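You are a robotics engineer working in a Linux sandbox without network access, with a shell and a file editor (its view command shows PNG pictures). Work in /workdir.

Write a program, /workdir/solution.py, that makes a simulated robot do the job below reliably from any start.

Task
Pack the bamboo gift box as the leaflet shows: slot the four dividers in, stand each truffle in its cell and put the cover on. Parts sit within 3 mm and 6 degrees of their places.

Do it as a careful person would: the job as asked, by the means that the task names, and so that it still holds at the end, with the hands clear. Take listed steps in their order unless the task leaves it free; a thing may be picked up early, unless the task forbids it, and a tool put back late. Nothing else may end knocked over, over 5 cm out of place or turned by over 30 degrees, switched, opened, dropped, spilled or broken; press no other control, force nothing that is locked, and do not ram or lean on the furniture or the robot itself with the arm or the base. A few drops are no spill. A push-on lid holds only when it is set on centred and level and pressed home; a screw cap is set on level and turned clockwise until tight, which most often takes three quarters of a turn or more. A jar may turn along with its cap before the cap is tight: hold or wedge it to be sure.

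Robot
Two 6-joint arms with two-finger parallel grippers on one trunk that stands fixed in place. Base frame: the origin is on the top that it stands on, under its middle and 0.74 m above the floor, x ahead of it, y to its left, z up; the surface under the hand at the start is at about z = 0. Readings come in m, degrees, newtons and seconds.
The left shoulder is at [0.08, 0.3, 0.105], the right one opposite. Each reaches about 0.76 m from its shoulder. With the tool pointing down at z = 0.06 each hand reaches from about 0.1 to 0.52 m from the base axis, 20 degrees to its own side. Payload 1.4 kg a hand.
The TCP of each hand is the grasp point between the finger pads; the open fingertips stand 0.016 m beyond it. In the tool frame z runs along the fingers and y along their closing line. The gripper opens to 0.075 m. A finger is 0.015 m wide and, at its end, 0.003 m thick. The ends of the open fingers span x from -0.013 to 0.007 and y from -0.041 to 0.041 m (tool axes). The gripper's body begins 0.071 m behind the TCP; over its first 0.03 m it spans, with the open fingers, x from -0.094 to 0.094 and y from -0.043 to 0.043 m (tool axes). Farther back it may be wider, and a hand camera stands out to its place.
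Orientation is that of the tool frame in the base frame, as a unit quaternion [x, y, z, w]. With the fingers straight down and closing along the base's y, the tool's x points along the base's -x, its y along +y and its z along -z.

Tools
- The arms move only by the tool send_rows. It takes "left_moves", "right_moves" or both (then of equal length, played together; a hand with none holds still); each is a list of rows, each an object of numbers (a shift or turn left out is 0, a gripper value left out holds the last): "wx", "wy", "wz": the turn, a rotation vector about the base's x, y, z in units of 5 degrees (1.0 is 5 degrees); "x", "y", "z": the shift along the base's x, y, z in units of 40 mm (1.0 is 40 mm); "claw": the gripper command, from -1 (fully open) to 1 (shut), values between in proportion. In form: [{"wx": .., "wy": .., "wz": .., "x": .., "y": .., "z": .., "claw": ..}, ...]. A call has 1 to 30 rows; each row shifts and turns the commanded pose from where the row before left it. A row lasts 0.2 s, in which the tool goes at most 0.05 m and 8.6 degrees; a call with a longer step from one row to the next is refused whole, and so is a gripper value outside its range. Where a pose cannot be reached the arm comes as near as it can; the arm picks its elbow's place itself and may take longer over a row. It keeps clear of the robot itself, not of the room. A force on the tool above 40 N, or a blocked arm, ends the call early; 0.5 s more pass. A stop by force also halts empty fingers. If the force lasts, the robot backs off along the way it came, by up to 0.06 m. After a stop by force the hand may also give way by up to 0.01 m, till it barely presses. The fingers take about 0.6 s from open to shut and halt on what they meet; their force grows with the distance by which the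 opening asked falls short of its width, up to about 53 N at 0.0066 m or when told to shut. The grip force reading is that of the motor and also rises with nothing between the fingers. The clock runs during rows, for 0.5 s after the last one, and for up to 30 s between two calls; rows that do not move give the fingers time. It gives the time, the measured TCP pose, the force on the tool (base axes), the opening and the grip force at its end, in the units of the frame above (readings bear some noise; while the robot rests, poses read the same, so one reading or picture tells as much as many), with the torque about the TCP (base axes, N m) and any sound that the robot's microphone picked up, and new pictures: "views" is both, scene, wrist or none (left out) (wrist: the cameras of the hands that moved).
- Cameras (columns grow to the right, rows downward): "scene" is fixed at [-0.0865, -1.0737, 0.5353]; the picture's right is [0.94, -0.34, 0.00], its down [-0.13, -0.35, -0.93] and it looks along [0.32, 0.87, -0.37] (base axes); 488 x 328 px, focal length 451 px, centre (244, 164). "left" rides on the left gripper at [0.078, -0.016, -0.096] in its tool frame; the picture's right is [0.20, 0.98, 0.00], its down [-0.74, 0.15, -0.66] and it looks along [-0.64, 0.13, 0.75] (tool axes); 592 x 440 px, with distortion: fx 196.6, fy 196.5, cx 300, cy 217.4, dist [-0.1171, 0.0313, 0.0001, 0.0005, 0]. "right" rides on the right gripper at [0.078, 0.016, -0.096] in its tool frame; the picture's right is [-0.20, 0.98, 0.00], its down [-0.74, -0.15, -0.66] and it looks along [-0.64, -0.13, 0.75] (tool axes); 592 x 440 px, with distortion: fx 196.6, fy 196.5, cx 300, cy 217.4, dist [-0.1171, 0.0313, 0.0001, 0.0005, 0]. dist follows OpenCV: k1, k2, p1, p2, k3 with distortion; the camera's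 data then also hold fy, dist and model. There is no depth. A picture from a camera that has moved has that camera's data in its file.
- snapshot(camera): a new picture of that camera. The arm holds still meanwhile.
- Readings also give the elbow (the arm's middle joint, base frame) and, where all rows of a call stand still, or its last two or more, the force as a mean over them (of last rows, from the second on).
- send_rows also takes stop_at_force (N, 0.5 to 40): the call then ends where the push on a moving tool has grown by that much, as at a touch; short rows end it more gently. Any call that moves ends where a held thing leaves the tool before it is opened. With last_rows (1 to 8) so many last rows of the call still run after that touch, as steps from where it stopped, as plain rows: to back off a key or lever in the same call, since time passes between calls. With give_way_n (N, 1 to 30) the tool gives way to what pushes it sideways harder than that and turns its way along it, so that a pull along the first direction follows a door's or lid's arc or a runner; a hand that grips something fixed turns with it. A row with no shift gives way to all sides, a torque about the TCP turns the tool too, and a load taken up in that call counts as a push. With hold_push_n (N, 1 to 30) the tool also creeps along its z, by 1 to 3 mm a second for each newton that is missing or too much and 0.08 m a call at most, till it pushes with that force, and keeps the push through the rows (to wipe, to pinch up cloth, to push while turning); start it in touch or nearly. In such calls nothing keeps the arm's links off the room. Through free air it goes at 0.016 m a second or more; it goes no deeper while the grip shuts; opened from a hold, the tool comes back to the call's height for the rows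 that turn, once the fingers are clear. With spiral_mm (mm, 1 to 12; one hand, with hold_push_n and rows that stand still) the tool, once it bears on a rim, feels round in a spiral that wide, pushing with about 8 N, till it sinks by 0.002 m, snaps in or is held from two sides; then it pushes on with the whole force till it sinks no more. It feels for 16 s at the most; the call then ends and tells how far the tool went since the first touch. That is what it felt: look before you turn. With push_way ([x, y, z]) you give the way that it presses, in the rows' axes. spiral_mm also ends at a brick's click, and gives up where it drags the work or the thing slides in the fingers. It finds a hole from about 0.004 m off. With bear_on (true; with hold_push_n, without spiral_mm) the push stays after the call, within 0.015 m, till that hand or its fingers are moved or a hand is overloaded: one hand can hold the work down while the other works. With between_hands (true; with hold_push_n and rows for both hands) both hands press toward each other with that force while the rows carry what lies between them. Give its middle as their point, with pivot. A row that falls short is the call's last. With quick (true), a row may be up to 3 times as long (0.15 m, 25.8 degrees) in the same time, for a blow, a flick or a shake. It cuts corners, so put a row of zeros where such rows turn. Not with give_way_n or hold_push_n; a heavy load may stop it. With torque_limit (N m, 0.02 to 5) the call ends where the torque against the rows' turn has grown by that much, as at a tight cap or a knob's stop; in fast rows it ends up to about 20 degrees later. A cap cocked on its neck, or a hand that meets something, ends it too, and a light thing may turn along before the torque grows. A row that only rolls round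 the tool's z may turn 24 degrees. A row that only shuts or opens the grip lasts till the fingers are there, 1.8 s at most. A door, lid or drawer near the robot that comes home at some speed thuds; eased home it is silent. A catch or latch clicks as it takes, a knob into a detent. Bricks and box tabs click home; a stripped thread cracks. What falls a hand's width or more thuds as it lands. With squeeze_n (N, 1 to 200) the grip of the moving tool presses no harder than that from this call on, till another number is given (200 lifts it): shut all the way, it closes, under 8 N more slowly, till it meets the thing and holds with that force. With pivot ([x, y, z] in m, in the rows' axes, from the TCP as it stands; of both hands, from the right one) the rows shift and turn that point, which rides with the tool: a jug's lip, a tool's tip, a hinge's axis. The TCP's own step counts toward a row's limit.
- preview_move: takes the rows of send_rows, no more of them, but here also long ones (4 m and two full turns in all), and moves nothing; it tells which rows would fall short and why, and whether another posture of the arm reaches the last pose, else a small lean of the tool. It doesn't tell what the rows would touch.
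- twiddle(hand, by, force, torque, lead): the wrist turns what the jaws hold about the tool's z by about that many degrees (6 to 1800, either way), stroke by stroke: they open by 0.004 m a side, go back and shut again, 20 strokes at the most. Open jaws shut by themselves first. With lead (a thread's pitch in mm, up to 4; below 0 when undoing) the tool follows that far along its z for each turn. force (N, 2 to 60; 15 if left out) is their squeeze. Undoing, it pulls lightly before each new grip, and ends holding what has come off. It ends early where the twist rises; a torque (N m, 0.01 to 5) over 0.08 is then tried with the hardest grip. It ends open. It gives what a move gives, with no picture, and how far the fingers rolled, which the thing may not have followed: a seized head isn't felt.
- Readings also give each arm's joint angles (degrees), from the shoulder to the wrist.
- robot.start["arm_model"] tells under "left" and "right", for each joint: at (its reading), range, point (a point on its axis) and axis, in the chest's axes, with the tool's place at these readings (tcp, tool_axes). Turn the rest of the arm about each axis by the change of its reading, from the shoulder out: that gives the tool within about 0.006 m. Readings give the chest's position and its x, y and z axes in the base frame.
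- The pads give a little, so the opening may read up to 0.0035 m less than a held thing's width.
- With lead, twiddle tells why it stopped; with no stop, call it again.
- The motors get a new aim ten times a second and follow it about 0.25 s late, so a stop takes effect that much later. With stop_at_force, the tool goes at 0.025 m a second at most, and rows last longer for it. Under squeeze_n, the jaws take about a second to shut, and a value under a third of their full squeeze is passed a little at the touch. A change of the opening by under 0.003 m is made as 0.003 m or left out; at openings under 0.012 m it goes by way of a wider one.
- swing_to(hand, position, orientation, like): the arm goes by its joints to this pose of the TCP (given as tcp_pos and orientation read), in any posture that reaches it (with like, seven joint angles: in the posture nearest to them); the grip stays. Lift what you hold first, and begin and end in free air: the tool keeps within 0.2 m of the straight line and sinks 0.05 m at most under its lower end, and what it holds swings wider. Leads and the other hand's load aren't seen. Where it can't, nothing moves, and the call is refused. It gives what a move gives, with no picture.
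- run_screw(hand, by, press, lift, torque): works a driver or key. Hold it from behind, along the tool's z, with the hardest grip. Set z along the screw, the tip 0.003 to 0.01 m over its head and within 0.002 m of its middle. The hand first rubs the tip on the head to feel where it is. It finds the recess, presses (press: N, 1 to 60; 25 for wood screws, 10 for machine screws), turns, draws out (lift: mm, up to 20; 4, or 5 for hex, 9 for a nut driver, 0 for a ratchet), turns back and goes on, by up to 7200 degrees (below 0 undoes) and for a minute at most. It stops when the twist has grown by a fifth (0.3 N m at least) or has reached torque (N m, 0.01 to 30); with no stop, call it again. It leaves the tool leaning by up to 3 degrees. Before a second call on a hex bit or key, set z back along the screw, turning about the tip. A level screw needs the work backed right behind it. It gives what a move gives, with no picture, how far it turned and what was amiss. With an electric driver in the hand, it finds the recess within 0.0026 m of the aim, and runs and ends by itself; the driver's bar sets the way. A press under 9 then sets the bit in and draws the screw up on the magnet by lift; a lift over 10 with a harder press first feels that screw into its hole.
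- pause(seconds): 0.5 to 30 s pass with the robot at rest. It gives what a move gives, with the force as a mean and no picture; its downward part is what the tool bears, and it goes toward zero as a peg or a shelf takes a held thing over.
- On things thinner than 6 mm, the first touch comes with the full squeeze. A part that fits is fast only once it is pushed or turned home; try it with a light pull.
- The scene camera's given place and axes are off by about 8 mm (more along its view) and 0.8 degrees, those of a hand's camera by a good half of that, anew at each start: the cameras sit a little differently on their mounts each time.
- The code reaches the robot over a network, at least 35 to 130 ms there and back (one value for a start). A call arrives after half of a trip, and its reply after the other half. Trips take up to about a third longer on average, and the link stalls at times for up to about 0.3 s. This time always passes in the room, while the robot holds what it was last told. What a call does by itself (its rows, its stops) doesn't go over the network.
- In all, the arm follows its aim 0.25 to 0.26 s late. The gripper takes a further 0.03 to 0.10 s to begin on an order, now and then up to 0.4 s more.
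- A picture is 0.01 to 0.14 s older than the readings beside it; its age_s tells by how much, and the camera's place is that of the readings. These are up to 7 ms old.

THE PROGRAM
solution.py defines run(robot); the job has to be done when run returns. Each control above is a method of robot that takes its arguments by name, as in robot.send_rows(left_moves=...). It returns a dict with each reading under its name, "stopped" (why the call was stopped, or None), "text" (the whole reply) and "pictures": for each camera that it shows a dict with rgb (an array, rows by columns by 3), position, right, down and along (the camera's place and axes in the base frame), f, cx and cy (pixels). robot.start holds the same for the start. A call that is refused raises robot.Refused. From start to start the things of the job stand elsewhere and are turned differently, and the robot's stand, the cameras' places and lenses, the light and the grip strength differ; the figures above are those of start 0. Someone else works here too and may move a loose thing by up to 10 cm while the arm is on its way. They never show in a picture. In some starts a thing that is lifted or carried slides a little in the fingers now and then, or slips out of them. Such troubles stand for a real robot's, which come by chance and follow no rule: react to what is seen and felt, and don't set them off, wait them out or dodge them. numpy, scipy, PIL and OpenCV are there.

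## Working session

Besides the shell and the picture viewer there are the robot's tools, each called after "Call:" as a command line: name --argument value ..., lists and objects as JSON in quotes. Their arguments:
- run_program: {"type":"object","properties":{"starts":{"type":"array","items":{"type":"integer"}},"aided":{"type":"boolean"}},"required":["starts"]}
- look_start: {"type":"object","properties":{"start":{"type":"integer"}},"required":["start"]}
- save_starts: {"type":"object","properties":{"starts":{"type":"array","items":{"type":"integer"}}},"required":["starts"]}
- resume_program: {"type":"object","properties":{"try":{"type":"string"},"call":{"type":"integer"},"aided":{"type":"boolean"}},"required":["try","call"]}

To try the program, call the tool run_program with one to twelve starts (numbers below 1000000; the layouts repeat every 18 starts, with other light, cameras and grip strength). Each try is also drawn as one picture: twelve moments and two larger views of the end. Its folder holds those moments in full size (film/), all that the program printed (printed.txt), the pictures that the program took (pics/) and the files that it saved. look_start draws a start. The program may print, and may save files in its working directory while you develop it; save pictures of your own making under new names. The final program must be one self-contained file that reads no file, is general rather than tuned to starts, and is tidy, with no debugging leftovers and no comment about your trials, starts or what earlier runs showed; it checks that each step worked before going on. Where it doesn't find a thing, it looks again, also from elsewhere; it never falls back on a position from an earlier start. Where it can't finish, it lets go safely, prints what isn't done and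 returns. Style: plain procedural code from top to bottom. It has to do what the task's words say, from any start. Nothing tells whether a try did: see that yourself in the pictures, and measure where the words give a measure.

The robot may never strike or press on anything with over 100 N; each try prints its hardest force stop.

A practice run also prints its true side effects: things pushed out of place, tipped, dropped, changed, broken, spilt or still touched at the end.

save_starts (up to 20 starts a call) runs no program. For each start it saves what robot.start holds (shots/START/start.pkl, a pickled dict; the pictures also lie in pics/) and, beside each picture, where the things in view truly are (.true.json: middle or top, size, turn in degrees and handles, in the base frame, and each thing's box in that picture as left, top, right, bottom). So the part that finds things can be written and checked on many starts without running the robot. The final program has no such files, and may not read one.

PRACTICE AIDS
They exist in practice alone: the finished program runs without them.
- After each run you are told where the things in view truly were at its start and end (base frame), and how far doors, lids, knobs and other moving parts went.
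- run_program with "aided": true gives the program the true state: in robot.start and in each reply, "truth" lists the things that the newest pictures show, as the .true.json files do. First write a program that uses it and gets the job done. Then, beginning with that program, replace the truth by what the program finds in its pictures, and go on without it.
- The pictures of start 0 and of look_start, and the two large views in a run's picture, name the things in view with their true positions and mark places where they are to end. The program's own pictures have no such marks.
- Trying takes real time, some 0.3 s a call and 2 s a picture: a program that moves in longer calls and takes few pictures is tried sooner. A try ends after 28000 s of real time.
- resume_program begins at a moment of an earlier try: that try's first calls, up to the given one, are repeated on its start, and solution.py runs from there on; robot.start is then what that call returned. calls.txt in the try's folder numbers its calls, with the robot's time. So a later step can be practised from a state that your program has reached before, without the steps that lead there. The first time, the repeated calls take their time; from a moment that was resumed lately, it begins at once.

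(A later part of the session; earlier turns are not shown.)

Call:
run_program --starts '[19,20,21,24]' --aided true

```text
start 19: the program ran to its end; ended at 1244 s after 986 calls; force stops 0; side effects: none; picture: runs/044_start19/film.png
truly, at the start (base frame, m): bamboo gift box middle [0.219, -0.056, 0.013], turned -92.0 degrees; notched divider middle [0.155, 0.186, 0.021], turned -95.0 degrees; notched divider middle [0.191, 0.183, 0.021], turned -95.0 degrees; notched divider middle [0.227, 0.179, 0.021], turned -95.0 degrees; notched divider middle [0.262, 0.176, 0.021], turned -95.0 degrees; dark chocolate truffle middle [0.171, -0.232, 0.014], turned -12.0 degrees; dark chocolate truffle middle [0.376, -0.084, 0.014], turned 92.0 degrees; dark chocolate truffle middle [0.462, -0.107, 0.014], turned 56.0 degrees; white chocolate truffle middle [0.399, 0.003, 0.014], turned -58.0 degrees; white chocolate truffle middle [0.397, -0.223, 0.02], turned -114.0 degrees; white chocolate truffle middle [0.432, -0.416, 0.014], turned -113.0 degrees; white chocolate truffle middle [0.491, -0.244, 0.014], turned 83.0 degrees; pink chocolate truffle middle [0.362, -0.301, 0.02], turned -130.0 degrees; clear box cover middle [0.496, 0.253, 0.03], turned 103.0 degrees; slate board middle [0.333, -0.27, 0.003], turned -90.0 degrees; divider stand middle [0.209, 0.181, 0.01], turned -95.0 degrees
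truly, at the end (base frame, m): 
INJECT jolt stand 21 -10
Starting a step afresh, as the stand has moved
INJECT jolt box 56 -20
INJECT jolt box 50 -6
INJECT jolt cover 36 -8
Starting a step afresh, as the cover has moved
INJECT drop [303. 210.]
Starting a step afresh, as the cover isn't between the fingers
INJECT drop [240. -28.]
Starting a step afresh, as the cover isn't between the fingers
Starting a step afresh, as the cover has fallen across the truffles
The box is packed.
done 4 9 home calls 987 pics 275 cpu 144

start 20: the program ran to its end; ended at 3861 s after 2793 calls; force stops 0; side effects: none; picture: runs/044_start20/film.png
truly, at the start (base frame, m): bamboo gift box middle [0.253, 0.01, 0.013], turned -162.0 degrees; notched divider middle [0.239, 0.218, 0.021], turned -89.0 degrees; notched divider middle [0.275, 0.219, 0.021], turned -89.0 degrees; notched divider middle [0.311, 0.22, 0.021], turned -89.0 degrees; notched divider middle [0.347, 0.221, 0.021], turned -89.0 degrees; dark chocolate truffle middle [0.142, -0.233, 0.014], turned -42.0 degrees; dark chocolate truffle middle [0.334, -0.264, 0.02], turned 66.0 degrees; dark chocolate truffle middle [0.262, -0.326, 0.017], turned 124.0 degrees; dark chocolate truffle middle [0.142, -0.293, 0.014], turned 25.0 degrees; white chocolate truffle middle [0.415, -0.195, 0.02], turned 169.0 degrees; white chocolate truffle middle [0.488, -0.22, 0.014], turned 118.0 degrees; white chocolate truffle middle [0.203, -0.269, 0.014], turned 88.0 degrees; white chocolate truffle middle [0.445, 0.07, 0.014], turned 163.0 degrees; pink chocolate truffle middle [0.44, 0.021, 0.014], turned 107.0 degrees; clear box cover middle [0.567, 0.283, 0.03], turned 81.0 degrees; slate board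 middle [0.333, -0.22, 0.003], turned -90.0 degrees
truly, at the end (base frame, m): bamboo gift box middle [0.252, -0.006, 0.013], turned -161.0 degrees; notched divider middle [0.26, -0.029, 0.017], turned 19.0 degrees; notched divider middle [0.244, 0.017, 0.017], turned 19.0 degrees; notched divider middle [0.275, 0.002, 0.017], turned -71.0 degrees; notched divider middle [0.229, -0.014, 0.017], turned -71.0 degrees; dark chocolate truffle middle [0.283, 0.059, 0.022], turned -108.0 degrees; dark chocolate truffle middle [0.315, -0.036, 0.022], turned 69.0 degrees; dark chocolate truffle middle [0.222, -0.067, 0.022], turned 176.0 degrees; dark chocolate truffle middle [0.191, 0.027, 0.022], turned 73.0 degrees; white chocolate truffle middle [0.237, 0.043, 0.022], turned 159.0 degrees; white chocolate truffle middle [0.268, -0.052, 0.022], turned 18.0 degrees; white chocolate truffle middle [0.206, -0.021, 0.022], turned 106.0 degrees; white chocolate truffle middle [0.299, 0.013, 0.022], turned 17.0 degrees; pink chocolate truffle middle [0.253, -0.004, 0.022], turned -26.0 degrees; clear box cover middle [0.566, 0.285, 0.03], turned 81.0 degrees; divider stand middle [0.296, 0.218, 0.01], turned -90.0 degrees
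INJECT jolt stand 69 9
Starting a step afresh, as the stand has moved
INJECT jolt box 45 -9
INJECT jolt box 85 15
INJECT jolt cover 52 -12
Starting a step afresh, as the cover has moved
INJECT drop [418. 249.]
Starting a step afresh, as the cover isn't between the fingers
INJECT drop [318.  63.]
Starting a step afresh, as the cover isn't between the fingers
Starting a step afresh, as the cover has fallen across the truffles
Starting a step afresh, as the left hand met something
Starting a step afresh, as the left hand met something
Starting a step afresh, as the left hand met something
Starting a step afresh, as the left hand met something
Starting a step afresh, as the left hand met something
Starting a step afresh, as the left hand met something
Starting a step afresh, as the left hand met something
Starting a step afresh, as the truffle isn't between the fingers
Starting a step afresh, as the left hand met something
Starting a step afresh, as the left hand met something
Starting a step afresh, as the left hand met something
Starting a step afresh, as the left hand met something
Starting a step afresh, as the left hand met something
Starting a step afresh, as the left hand met something
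Starting a step afresh, as the left hand met something
Starting a step afresh, as the left hand met something
Starting a step afresh, as the left hand doesn't get to a truffle
Starting a step afresh, as the left hand met something
Starting a step afresh, as the left hand met something
Starting a step afresh, as the left hand met something
Starting a step afresh, as the left hand met something
Starting a step afresh, as the left hand met something
Starting a step afresh, as the left hand met something
Starting a step afresh, as the left hand met something
Starting a step afresh, as the left hand met something
Starting a step afresh, as the left hand met something
Starting a step afresh, as the left hand met something
Starting a step afresh, as the left hand met something
Starting a step afresh, as the left hand met something
Starting a step afresh, as the left hand met something
Giving up, as a step has failed too often
Not done: 0 of the dividers, 2 of the truffles and the cover.
done 4 7 lifted calls 2794 pics 897 cpu 629

start 21: the program ran to its end; ended at 1088 s after 869 calls; force stops 0; side effects: none; picture: runs/044_start21/film.png
truly, at the start (base frame, m): bamboo gift box middle [0.354, -0.019, 0.013], turned -89.0 degrees; notched divider middle [0.231, 0.199, 0.021], turned -98.0 degrees; notched divider middle [0.267, 0.194, 0.021], turned -98.0 degrees; notched divider middle [0.302, 0.189, 0.021], turned -98.0 degrees; notched divider middle [0.338, 0.184, 0.021], turned -98.0 degrees; dark chocolate truffle middle [0.47, -0.234, 0.014], turned 48.0 degrees; dark chocolate truffle middle [0.189, 0.033, 0.014], turned 21.0 degrees; dark chocolate truffle middle [0.328, -0.381, 0.013], turned -160.0 degrees; dark chocolate truffle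 middle [0.282, -0.313, 0.02], turned 46.0 degrees; white chocolate truffle middle [0.125, 0.029, 0.014], turned -109.0 degrees; white chocolate truffle middle [0.16, -0.295, 0.014], turned 8.0 degrees; white chocolate truffle middle [0.409, -0.409, 0.014], turned 22.0 degrees; white chocolate truffle middle [0.199, -0.142, 0.014], turned 12.0 degrees; pink chocolate truffle middle [0.281, -0.257, 0.02], turned -131.0 degrees; clear box cover middle [0.569, 0.282, 0.03], turned -57.0 degrees; slate board middle [0.333, -0.27, 0.003], turned -90.0 degrees
truly, at the end (base frame, m): bamboo gift box middle [0.353, -0.019, 0.013], turned -89.0 degrees; notched divider middle [0.354, -0.043, 0.017], turned 1.0 degrees; notched divider middle [0.353, 0.005, 0.017], turned 1.0 degrees; notched divider middle [0.378, -0.019, 0.017], turned -89.0 degrees; notched divider middle [0.329, -0.019, 0.017], turned -89.0 degrees; dark chocolate truffle middle [0.404, -0.057, 0.022], turned -140.0 degrees; dark chocolate truffle middle [0.402, 0.03, 0.022], turned 80.0 degrees; dark chocolate truffle middle [0.306, -0.068, 0.022], turned 69.0 degrees; dark chocolate truffle middle [0.314, 0.026, 0.022], turned 41.0 degrees; white chocolate truffle middle [0.352, 0.029, 0.022], turned -33.0 degrees; white chocolate truffle middle [0.401, -0.019, 0.022], turned 10.0 degrees; white chocolate truffle middle [0.304, -0.021, 0.022], turned 131.0 degrees; white chocolate truffle middle [0.353, -0.067, 0.022], turned -32.0 degrees; pink chocolate truffle middle [0.354, -0.02, 0.022], turned -55.0 degrees; clear box cover middle [0.39, 0.053, 0.049], turned -97.0 degrees; slate board middle [0.333, -0.27, 0.003], turned -90.0 degrees
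INJECT jolt stand 35 -15
Starting a step afresh, as the stand has moved
INJECT jolt box 36 14
INJECT jolt box 29 -18
Starting a step afresh, as a white truffle isn't where it was
INJECT jolt cover 43 -4
Starting a step afresh, as the cover has moved
INJECT drop [401. 226.]
Starting a step afresh, as the cover isn't between the fingers
INJECT drop [383.  11.]
Starting a step afresh, as the cover isn't between the fingers
Starting a step afresh, as the left hand doesn't get to its place at the box
Starting a step afresh, as the left hand doesn't get to its place at the box
Starting a step afresh, as the left hand doesn't get to its place at the box
Starting a step afresh, as the left hand doesn't get to its place at the box
Starting a step afresh, as the left hand doesn't get to its place at the box
Giving up, as a step has failed too often
Not done: 0 of the dividers, 0 of the truffles and the cover.
done 4 9 on calls 870 pics 236 cpu 145

start 24: the program ran to its end; ended at 1913 s after 1559 calls; force stops 0; side effects: none; picture: runs/044_start24/film.png
truly, at the start (base frame, m): bamboo gift box middle [0.318, 0.065, 0.013], turned -90.0 degrees; notched divider middle [0.243, 0.256, 0.021], turned -91.0 degrees; notched divider middle [0.279, 0.256, 0.021], turned -91.0 degrees; notched divider middle [0.315, 0.256, 0.021], turned -91.0 degrees; notched divider middle [0.351, 0.255, 0.021], turned -91.0 degrees; dark chocolate truffle middle [0.122, 0.138, 0.014], turned 138.0 degrees; dark chocolate truffle middle [0.456, 0.107, 0.014], turned 167.0 degrees; dark chocolate truffle middle [0.487, -0.035, 0.014], turned -88.0 degrees; dark chocolate truffle middle [0.454, 0.03, 0.014], turned -1.0 degrees; white chocolate truffle middle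 [0.3, -0.216, 0.02], turned 148.0 degrees; white chocolate truffle middle [0.371, -0.278, 0.014], turned 15.0 degrees; white chocolate truffle middle [0.486, -0.137, 0.014], turned 163.0 degrees; white chocolate truffle middle [0.236, -0.165, 0.02], turned -102.0 degrees; pink chocolate truffle middle [0.35, -0.063, 0.02], turned -179.0 degrees; clear box cover middle [0.539, 0.411, 0.03], turned -20.0 degrees; divider stand middle [0.297, 0.256, 0.01], turned -91.0 degrees
truly, at the end (base frame, m): bamboo gift box middle [0.321, 0.056, 0.013], turned -89.0 degrees; notched divider middle [0.32, 0.081, 0.017], turned 1.0 degrees; notched divider middle [0.321, 0.031, 0.017], turned 1.0 degrees; notched divider middle [0.345, 0.056, 0.017], turned -89.0 degrees; notched divider middle [0.296, 0.055, 0.017], turned -89.0 degrees; dark chocolate truffle middle [0.37, 0.106, 0.022], turned -162.0 degrees; dark chocolate truffle middle [0.272, 0.105, 0.022], turned -57.0 degrees; dark chocolate truffle middle [0.273, 0.006, 0.022], turned 76.0 degrees; dark chocolate truffle middle [0.37, 0.008, 0.022], turned 120.0 degrees; white chocolate truffle middle [0.271, 0.056, 0.022], turned -152.0 degrees; white chocolate truffle middle [0.322, 0.006, 0.022], turned 106.0 degrees; white chocolate truffle middle [0.32, 0.106, 0.022], turned -82.0 degrees; white chocolate truffle middle [0.369, 0.057, 0.022], turned 19.0 degrees; pink chocolate truffle middle [0.321, 0.057, 0.022], turned 136.0 degrees; clear box cover middle [0.322, 0.055, 0.038], turned -89.0 degrees; divider stand middle [0.3, 0.254, 0.01], turned -90.0 degrees
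INJECT jolt stand 91 -19
Starting a step afresh, as the stand has moved
INJECT jolt box 40 18
Trying again, as the divider doesn't go down into its slots
Trying again, as the divider doesn't go down into its slots
INJECT jolt box 57 -10
INJECT jolt cover 82 -13
Starting a step afresh, as the cover has moved
INJECT drop [373. 301.]
Starting a step afresh, as the cover isn't between the fingers
INJECT drop [386. 171.]
Starting a step afresh, as the cover isn't between the fingers
Starting a step afresh, as the cover has fallen across the truffles
Starting a step afresh, as the left hand met something
Starting a step afresh, as the left hand met something
Starting a step afresh, as the left hand met something
Starting a step afresh, as the truffle isn't between the fingers
Starting a step afresh, as a white truffle isn't where it was
The box is packed.
done 4 9 home calls 1560 pics 425 cpu 267
```

```bash
cd /workdir; awk '/INJECT drop \[383/{f=1} f' runs/044_start21/trace.txt | grep -vE 'swing' | cut -c1-180 | head -50
```

```text
>>> INJECT drop [383.  11.]
>>> Starting a step afresh, as the cover isn't between the fingers
t1013.5 c828 grip left 15 -> 15.0 force 0.0
   track n26 pic221 sup 0.57 innov [ 0.6 -0.  -0.1 -0.   0.  -0.1]
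   track n26 pic221 sup 0.58 innov [ 0.6 -0.  -0.1 -0.1  0.1 -0.1]
   track n4 pic221 sup 0.27 innov [-4.8  4.9 -3.   5.4  2.1 -0. ]
   track n4 pic221 sup 0.49 innov [26.8  8.5 -1.4  6.3 -9.5 10.9]
   cover_on_box [26.8  8.5  6.6  6.3 -9.5 10.9]
t1021.8 c832 grip left 41 -> 41.0 force 0.0
t1022.8 c833 close_in left x1 to [382.7   0.2 100.9] miss [-0.5 -0.4  0.8 -0.1 -0.3 -0.1] F[2.2, -1.5, 2.6] w41.0/0.1  
   track n26 pic222 sup 0.54 innov [ 0.1 -0.2 -0.  -0.1  0.1  0.2]
   track n26 pic222 sup 0.54 innov [ 0.1 -0.4  0.  -0.3  0.2  0.2]
t1025.5 c835 close_in left x1 to [383.4  -9.1  67.1] miss [-0.5  2.1 14.7  0.3 -0.7 -0.1] F[-1.4, 4.0, 25.9] w41.0/0.0  
   track n26 pic223 sup 0.48 innov [-2.6 -0.5 -3.2  0.3  0.3 -0.2]
   track n26 pic223 sup 0.50 innov [-2.7 -1.  -3.6 -0.   0.7 -0.3]
>>> Starting a step afresh, as the left hand doesn't get to its place at the box
   track n26 pic224 sup 0.58 innov [ 1.1  0.5  0.5 -0.  -0.1  0.1]
   track n26 pic224 sup 0.58 innov [ 1.1  0.5  0.5 -0.1 -0.   0.1]
   track n4 pic224 sup 0.20 innov [-5.1  4.5 -2.3  5.4  2.3  0.2]
   track n4 pic224 sup 0.50 innov [ 15.8  13.6   7.1   7.7 -10.3  12.4]
   cover_on_box [ 15.8  13.6  15.1   7.7 -10.3  12.4]
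t1035.3 c840 grip left 41 -> 41.0 force 0.0
t1036.3 c841 close_in left x1 to [370.    2.4 109.4] miss [-0.6  0.5 -0.7 -0.1 -0.2  0.1] F[3.7, -4.7, 1.4] w41.0/0.0  
   track n26 pic225 sup 0.57 innov [ 1.5  0.8  0.7 -0.1 -0.   0.1]
   track n26 pic225 sup 0.58 innov [ 1.5  0.7  0.8 -0.3  0.1  0. ]
t1039.1 c843 close_in left x1 to [371.8  -5.5  75.5] miss [-0.2  2.7  9.  -0.2  0.1  0.4] F[-1.3, 1.1, 15.5] w41.0/0.1  
   track n26 pic226 sup 0.53 innov [-0.8 -0.4 -1.7  0.1  0.1 -0.1]
   track n26 pic226 sup 0.53 innov [-0.8 -0.5 -1.8 -0.1  0.2 -0.1]
>>> Starting a step afresh, as the left hand doesn't get to its place at the box
   track n26 pic227 sup 0.58 innov [ 1.8  1.2  0.5  0.  -0.1  0.3]
   track n26 pic227 sup 0.58 innov [ 1.8  1.2  0.5 -0.  -0.   0.3]
   track n4 pic227 sup 0.18 innov [-5.3  4.4 -3.2  5.1  2.4  0.3]
   track n4 pic227 sup 0.50 innov [ 15.5  15.1   8.    7.1 -10.3  12.3]
   cover_on_box [ 15.5  15.1  16.    7.1 -10.3  12.3]
t1049.2 c848 grip left 41 -> 41.0 force 0.0
t1050.2 c849 close_in left x1 to [370.7   5.8 110.2] miss [ 0.1  0.  -1.7  0.  -0.  -0.2] F[2.5, -2.9, -0.8] w41.0/0.0  
   track n26 pic228 sup 0.57 innov [-0.4 -0.9  0.8 -0.2  0.  -0.2]
   track n26 pic228 sup 0.57 innov [-0.4 -0.9  0.8 -0.2  0.1 -0.2]
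t1053.1 c851 close_in left x1 to [371.9  -3.4  76.4] miss [-0.1  1.6  8.2 -0.1  0.1  0.3] F[1.7, -0.1, 15.6] w41.0/0.0  
   track n26 pic229 sup 0.54 innov [-1.9 -0.8 -1.2 -0.   0.1 -0.2]
   track n26 pic229 sup 0.53 innov [-1.9 -0.9 -1.2 -0.1  0.1 -0.2]
>>> Starting a step afresh, as the left hand doesn't get to its place at the box
   track n26 pic230 sup 0.56 innov [ 1.9  1.5  0.1  0.  -0.1  0.3]
   track n26 pic230 sup 0.56 innov [ 1.9  1.5  0.1 -0.   0.   0.3]
   track n4 pic230 sup 0.16 innov [-2.6  4.5 -4.3  4.5  2.3  0.5]
   track n4 pic230 sup 0.49 innov [ 28.7   6.1  -2.9   7.3 -10.1  11.7]
   cover_on_box [ 28.7   6.1   5.1   7.3 -10.1  11.7]
t1063.3 c856 grip left 41 -> 41.0 force 0.0
t1064.3 c857 close_in left x1 to [384.6  -3.3  99.4] miss [-1.1  0.4  0.2 -0.1 -0.1  0.1] F[4.4, -4.8, 0.9] w41.0/0.0  
   track n26 pic231 sup 0.53 innov [ 0.6 -0.2  1.1 -0.2 -0.  -0.1]
```

```bash
cd /workdir; awk '/fallen across/{f=1} f' runs/044_start20/trace.txt | grep -vE 'track n|swing|close_in|slot_in|rise |see_in_cell' | cut -c1-180 | head -90
```

```text
>>> Starting a step afresh, as the cover has fallen across the truffles
t1036.7 c914 give_back left x2 to [562.5 284.3  85.6] miss [-0.1  0.  -1.1  0.2 -0.3 -0. ] F[5.4, -0.5, -1.1] w22.4/23.4  
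t1038.0 c915 give_back left x1 to [562.5 284.3  68.6] miss [-0.9 -0.   0.  -0.   0.  -0. ] F[9.3, -0.5, -0.8] w22.4/22.7  
t1039.2 c916 give_back left x1 to [562.5 284.3  61.6] miss [ 0.3 -0.3  1.5 -0.   0.1 -0. ] F[2.2, -1.5, -1.1] w22.4/23.2  
t1040.5 c917 grip left 30 -> 30.4 force 0.1
   in_cell (-1, -1) pic227 off 0.9 [-0.8 -0.5  0. ] true [ 0.  -1.3  0. ] tilt 0
   in_cell (0, -1) pic228 off 1.1 [-1.  -0.6  0. ] true [-0.6 -1.3  0. ] tilt 0
   in_cell (1, -1) pic229 off 1.2 [ 1.1 -0.3  0. ] true [ 2.3 -0.3  0. ] tilt 0
   in_cell (-1, 0) pic230 off 0.9 [-0.6 -0.7 -0. ] true [-0. -2.  0.] tilt 0
   in_cell (0, 0) pic231 off 8.4 [-7.9 -2.9  0. ] true [-7.6 -3.9  0. ] tilt 0
   in_cell (1, 0) pic232 off 0.9 [0.6 0.7 0. ] true [0.6 0.7 0. ] tilt 0
   in_cell (-1, 1) pic233 off 0.2 [-0.1  0.2 -0. ] true [ 0.6 -0.7  0. ] tilt 0
   in_cell (0, 1) pic234 off 11.2 [10.3  4.5 -0. ] true [10.   4.5  0. ] tilt 0
   in_cell (1, 1) pic235 off 0.2 [-0.1  0.2  0. ] true [0.6 0.1 0. ] tilt 0
   inspect pink pic236 [253.    5.9  22. ] d[-0.5  0.1  0. ] tilt 0 s2.10
   inspect white pic236 [252.1  65.5  22. ] d[-0.3  0.5  0. ] tilt 0 s2.05
t1092.1 c948 grip left 31 -> 30.4 force 0.1
t1093.0 c949 pick_truffle left x1 to [258.7  11.6  72.9] miss [-0.8  2.2  1.8 -0.1 -0.3  0.2] F[-1.9, 1.3, 0.2] w30.4/0.1  
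   see_again pink pic237 [252.2   3.9  22. ] d[-1.2 -2.   0. ] tilt 0 s1.95
t1094.7 c951 pick_truffle left x1 to [259.1  11.6  60.9] miss [-0.1  0.4  0.4  0.  -0.1 -0.3] F[-2.2, 1.5, 2.2] w30.4/0.1  
   see_again pink pic238 [252.6   3.6  22. ] d[-0.9 -2.3 -0. ] tilt 0 s1.92
t1096.3 c953 pick_truffle left x1 to [259.2  11.6  46.9] miss [ 0.3 -0.1  1.2  0.2  0.3 -0.2] F[-0.8, 0.1, 2.7] w30.4/0.1  
   see_again pink pic239 [250.2   0.2  22. ] d[-3.2 -5.8  0. ] tilt 0 s1.47
t1099.0 c956 pick_truffle left x2 to [255.9   5.9  46.9] miss [ 0.9 -0.2  0.3  0.1  0.2  0.2] F[1.0, -0.3, 2.1] w30.4/0.1  
   see_again pink pic240 [250.6   2.   22. ] d[ 1.4  2.3 -0. ] tilt 0 s1.85
t1100.9 c958 pick_truffle left x1 to [254.8   5.5  32.9] miss [ 3.3  3.   5.  -0.2  0.3  0.3] F[5.1, 3.7, 19.5] w30.3/0.1  
>>> Starting a step afresh, as the left hand met something
   inspect pink pic256 [253.    5.3  22. ] d[-1.3  0.3  0. ] tilt 0 s2.06
   inspect white pic256 [252.6  64.7  22. ] d[-0.7  0.1  0. ] tilt 0 s2.00
t1170.4 c997 grip left 31 -> 30.4 force 0.1
t1171.4 c998 pick_truffle left x1 to [252.2  66.2  75.5] miss [ 1.5 -0.9  0.6 -0.   0.3  0.1] F[-0.4, 0.5, 0.9] w30.4/0.1  
   see_again white pic257 [252.6  64.7  22. ] d[-0.2  0.1  0. ] tilt 0 s1.93
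t1173.2 c1000 pick_truffle left x1 to [252.4  66.   63.5] miss [-0.6 -0.5 -0.7 -0.1  0.2  0.2] F[-0.5, 0.4, 1.0] w30.4/0.2  
   see_again white pic258 [252.6  64.7  22. ] d[-0.4  0.2 -0. ] tilt 0 s1.84
t1176.0 c1003 pick_truffle left x2 to [252.6  66.   49.5] miss [-0.9  0.3 -1.  -0.1 -0.2  0. ] F[2.4, -2.4, 0.4] w30.4/0.1  
   see_again white pic259 [252.5  64.8  22. ] d[-0.4 -0.  -0. ] tilt 0 s1.84
t1177.9 c1005 pick_truffle left x1 to [252.6  66.2  35.5] miss [-1.2 -0.3  6.   0.4 -0.5 -0.1] F[-2.8, 0.0, 17.4] w30.3/0.2  
>>> Starting a step afresh, as the left hand met something
   inspect pink pic275 [253.4   5.3  22. ] d[-0.5  0.   0. ] tilt 0 s2.10
   inspect white pic275 [252.5  64.9  22. ] d[-0.8  0.   0. ] tilt 0 s2.05
t1247.9 c1044 grip left 31 -> 30.4 force 0.2
t1248.8 c1045 pick_truffle left x1 to [259.1  11.   72.9] miss [-2.1  2.  -0.6 -0.1  0.1  0.3] F[1.6, -0.4, 1.3] w30.4/0.1  
   see_again pink pic276 [252.    2.7  22. ] d[-1.5 -2.6 -0. ] tilt 0 s1.90
t1250.5 c1047 pick_truffle left x1 to [259.2  10.9  60.9] miss [-0.7 -0.   0.9  0.1 -0.2  0. ] F[0.7, 0.5, 2.2] w30.4/0.1  
   see_again pink pic277 [252.    2.6  22. ] d[-1.  -2.5  0. ] tilt 0 s1.92
t1252.2 c1049 pick_truffle left x1 to [258.6  10.8  46.9] miss [-0.4  0.4  0.3  0.1  0.2 -0. ] F[-0.2, 0.0, 1.9] w30.4/0.0  
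   see_again pink pic278 [249.   -1.3  22. ] d[-3.5 -6.   0. ] tilt 0 s1.49
t1253.5 c1051 pick_truffle left x1 to [254.7   4.4  46.9] miss [ 0.9  0.1  0.4 -0.1  0.3 -0.2] F[-3.0, 3.9, -1.7] w30.4/0.0  
   see_again pink pic279 [250.2  -0.3  22. ] d[ 1.1  0.8 -0. ] tilt 0 s1.60
t1255.3 c1053 pick_truffle left x1 to [254.7   4.6  32.9] miss [ 5.7  0.2  6.2  0.2  1.3 -0. ] F[0.6, 5.1, 20.3] w30.3/0.1  
>>> Starting a step afresh, as the left hand met something
   inspect pink pic295 [253.8   4.9  22. ] d[-0.3 -0.   0. ] tilt 0 s2.07
   inspect white pic295 [253.   64.6  22. ] d[-0.7  0.2  0. ] tilt 0 s2.02
t1324.5 c1092 grip left 31 -> 30.4 force 0.0
t1325.5 c1093 pick_truffle left x1 to [252.   65.6  83.5] miss [-0.5  0.5 -0.2 -0.1 -0.1  0.1] F[-1.3, 0.2, 1.6] w30.4/0.1  
   see_again white pic296 [254.   64.6  22. ] d[-0.2  0.1 -0. ] tilt 0 s2.01
t1328.5 c1096 pick_truffle left x2 to [253.1  65.5  71.5] miss [ 0.6 -0.2  0.2 -0.1 -0.1  0. ] F[0.7, -1.6, 0.3] w30.4/0.1  
   see_again white pic297 [253.8  64.9  22. ] d[-0.2  0.1  0. ] tilt 0 s2.01
t1331.3 c1099 pick_truffle left x2 to [253.   65.9  57.5] miss [-0.8 -0.3 -0.5 -0.  -0.1 -0.2] F[0.7, -0.1, 0.6] w30.4/0.1  
   see_again white pic298 [253.5  64.8  22. ] d[-0.4  0.  -0. ] tilt 0 s1.85
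t1333.3 c1101 pick_truffle left x1 to [252.9  65.8  43.5] miss [ 0.4  0.7  1.3 -0.1  0.3 -0. ] F[-0.2, 0.3, 2.0] w30.4/0.1  
   see_again white pic299 [253.  64.  22.] d[-0.5 -0.3 -0. ] tilt 0 s1.82
t1334.7 c1103 grip left 29 -> 30.4 force 0.0
t1336.0 c1104 grip left 27 -> 26.4 force 0.0
t1337.3 c1105 grip left 29 -> 29.4 force 0.0
t1338.1 c1106 grip left 27 -> 25.3 force 0.0
t1339.4 c1107 grip left 28 -> 28.4 force 0.1
t1340.6 c1108 grip left 26 -> 25.3 force 0.1
t1341.9 c1109 grip left 28 -> 28.4 force 0.0
t1342.7 c1110 grip left 26 -> 25.3 force 0.1
t1344.0 c1111 grip left 28 -> 28.4 force 0.1
t1345.3 c1112 grip left 26 -> 25.3 force 0.1
t1346.6 c1113 grip left 28 -> 28.4 force 0.1
t1347.8 c1114 grip left 26 -> 25.3 force 0.0
t1349.1 c1115 grip left 28 -> 28.2 force 0.0
t1349.9 c1116 grip left 26 -> 25.3 force 0.2
t1351.2 c1117 grip left 28 -> 28.2 force 0.1
t1352.5 c1118 grip left 26 -> 25.3 force 0.8
t1353.8 c1119 grip left 28 -> 28.4 force 0.1
t1355.1 c1120 grip left 26 -> 24.7 force 1.3
t1355.9 c1121 grip left 28 -> 27.5 force 0.0
t1357.2 c1122 grip left 25 -> 24.0 force 2.1
t1358.6 c1123 pick_truffle left x1 to [253.1  67.1  72. ] miss [-2.3 -2.2 -0.6  0.1 -0.3  0.3] F[-0.6, -0.8, -2.8] w24.0/1.9  
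t1371.9 c1137 set_in_cell left x1 to [244.6  57.6  42.8] miss [ 0.9 -0.3  0.7 -0.   0.2  0.1] F[-0.4, 0.1, 2.1] w24.0/2.0  
   release left (0, 1) tool-goal [ 0.2 -0.9  1. ] allowed 1.2 xaxis [ 0.  1. -0.] true [0.9 2.2 0. ] tilt 0
t1373.4 c1139 grip left 31 -> 30.9 force 0.1
t1374.9 c1140 set_in_cell left x1 to [245.6  56.8  71. ] miss [ 0.7  0.9 -0.4 -0.  -0.4 -0.2] F[0.6, 0.2, -1.7] w30.9/0.0  
   in_cell (0, 1) pic307 off 2.2 [1.1 1.9 0. ] true [0.9 2.2 0. ] tilt 0
   inspect pink pic308 [254.2   5.2  22. ] d[1.2 0.4 0. ] tilt 0 s2.10
   inspect white pic308 [245.   59.5  22. ] d[-0.8  0.1  0. ] tilt 0 s2.09
```

```bash
cd /workdir; cat tmp/v2.py; python tmp/v2.py 044_start20 236 237 238 239 240
```

```text
exec(open('/workdir/dev/an.py').read())
L=load(sys.argv[1]); ims=[]
for k in map(int,sys.argv[2:]):
    e=L[k]; p=e['pic']; WORLD['state']=e['state']; ARMS[e['hand']]['eye']=e['eye']; mask_hand(p)
    im=cv2.resize(masked(p)[0:300,190:410],None,fx=1.8,fy=1.8,interpolation=cv2.INTER_CUBIC); cv2.putText(im,f"{k} {e['tag']} t{e['time']}",(4,14),0,.5,(255,0,0)); ims.append(im)
while len(ims)%4: ims.append(ims[0]*0)
cv2.imwrite('/workdir/tmp/m.png',np.vstack([np.hstack(ims[i:i+4]) for i in range(0,len(ims),4)])[...,::-1])
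```

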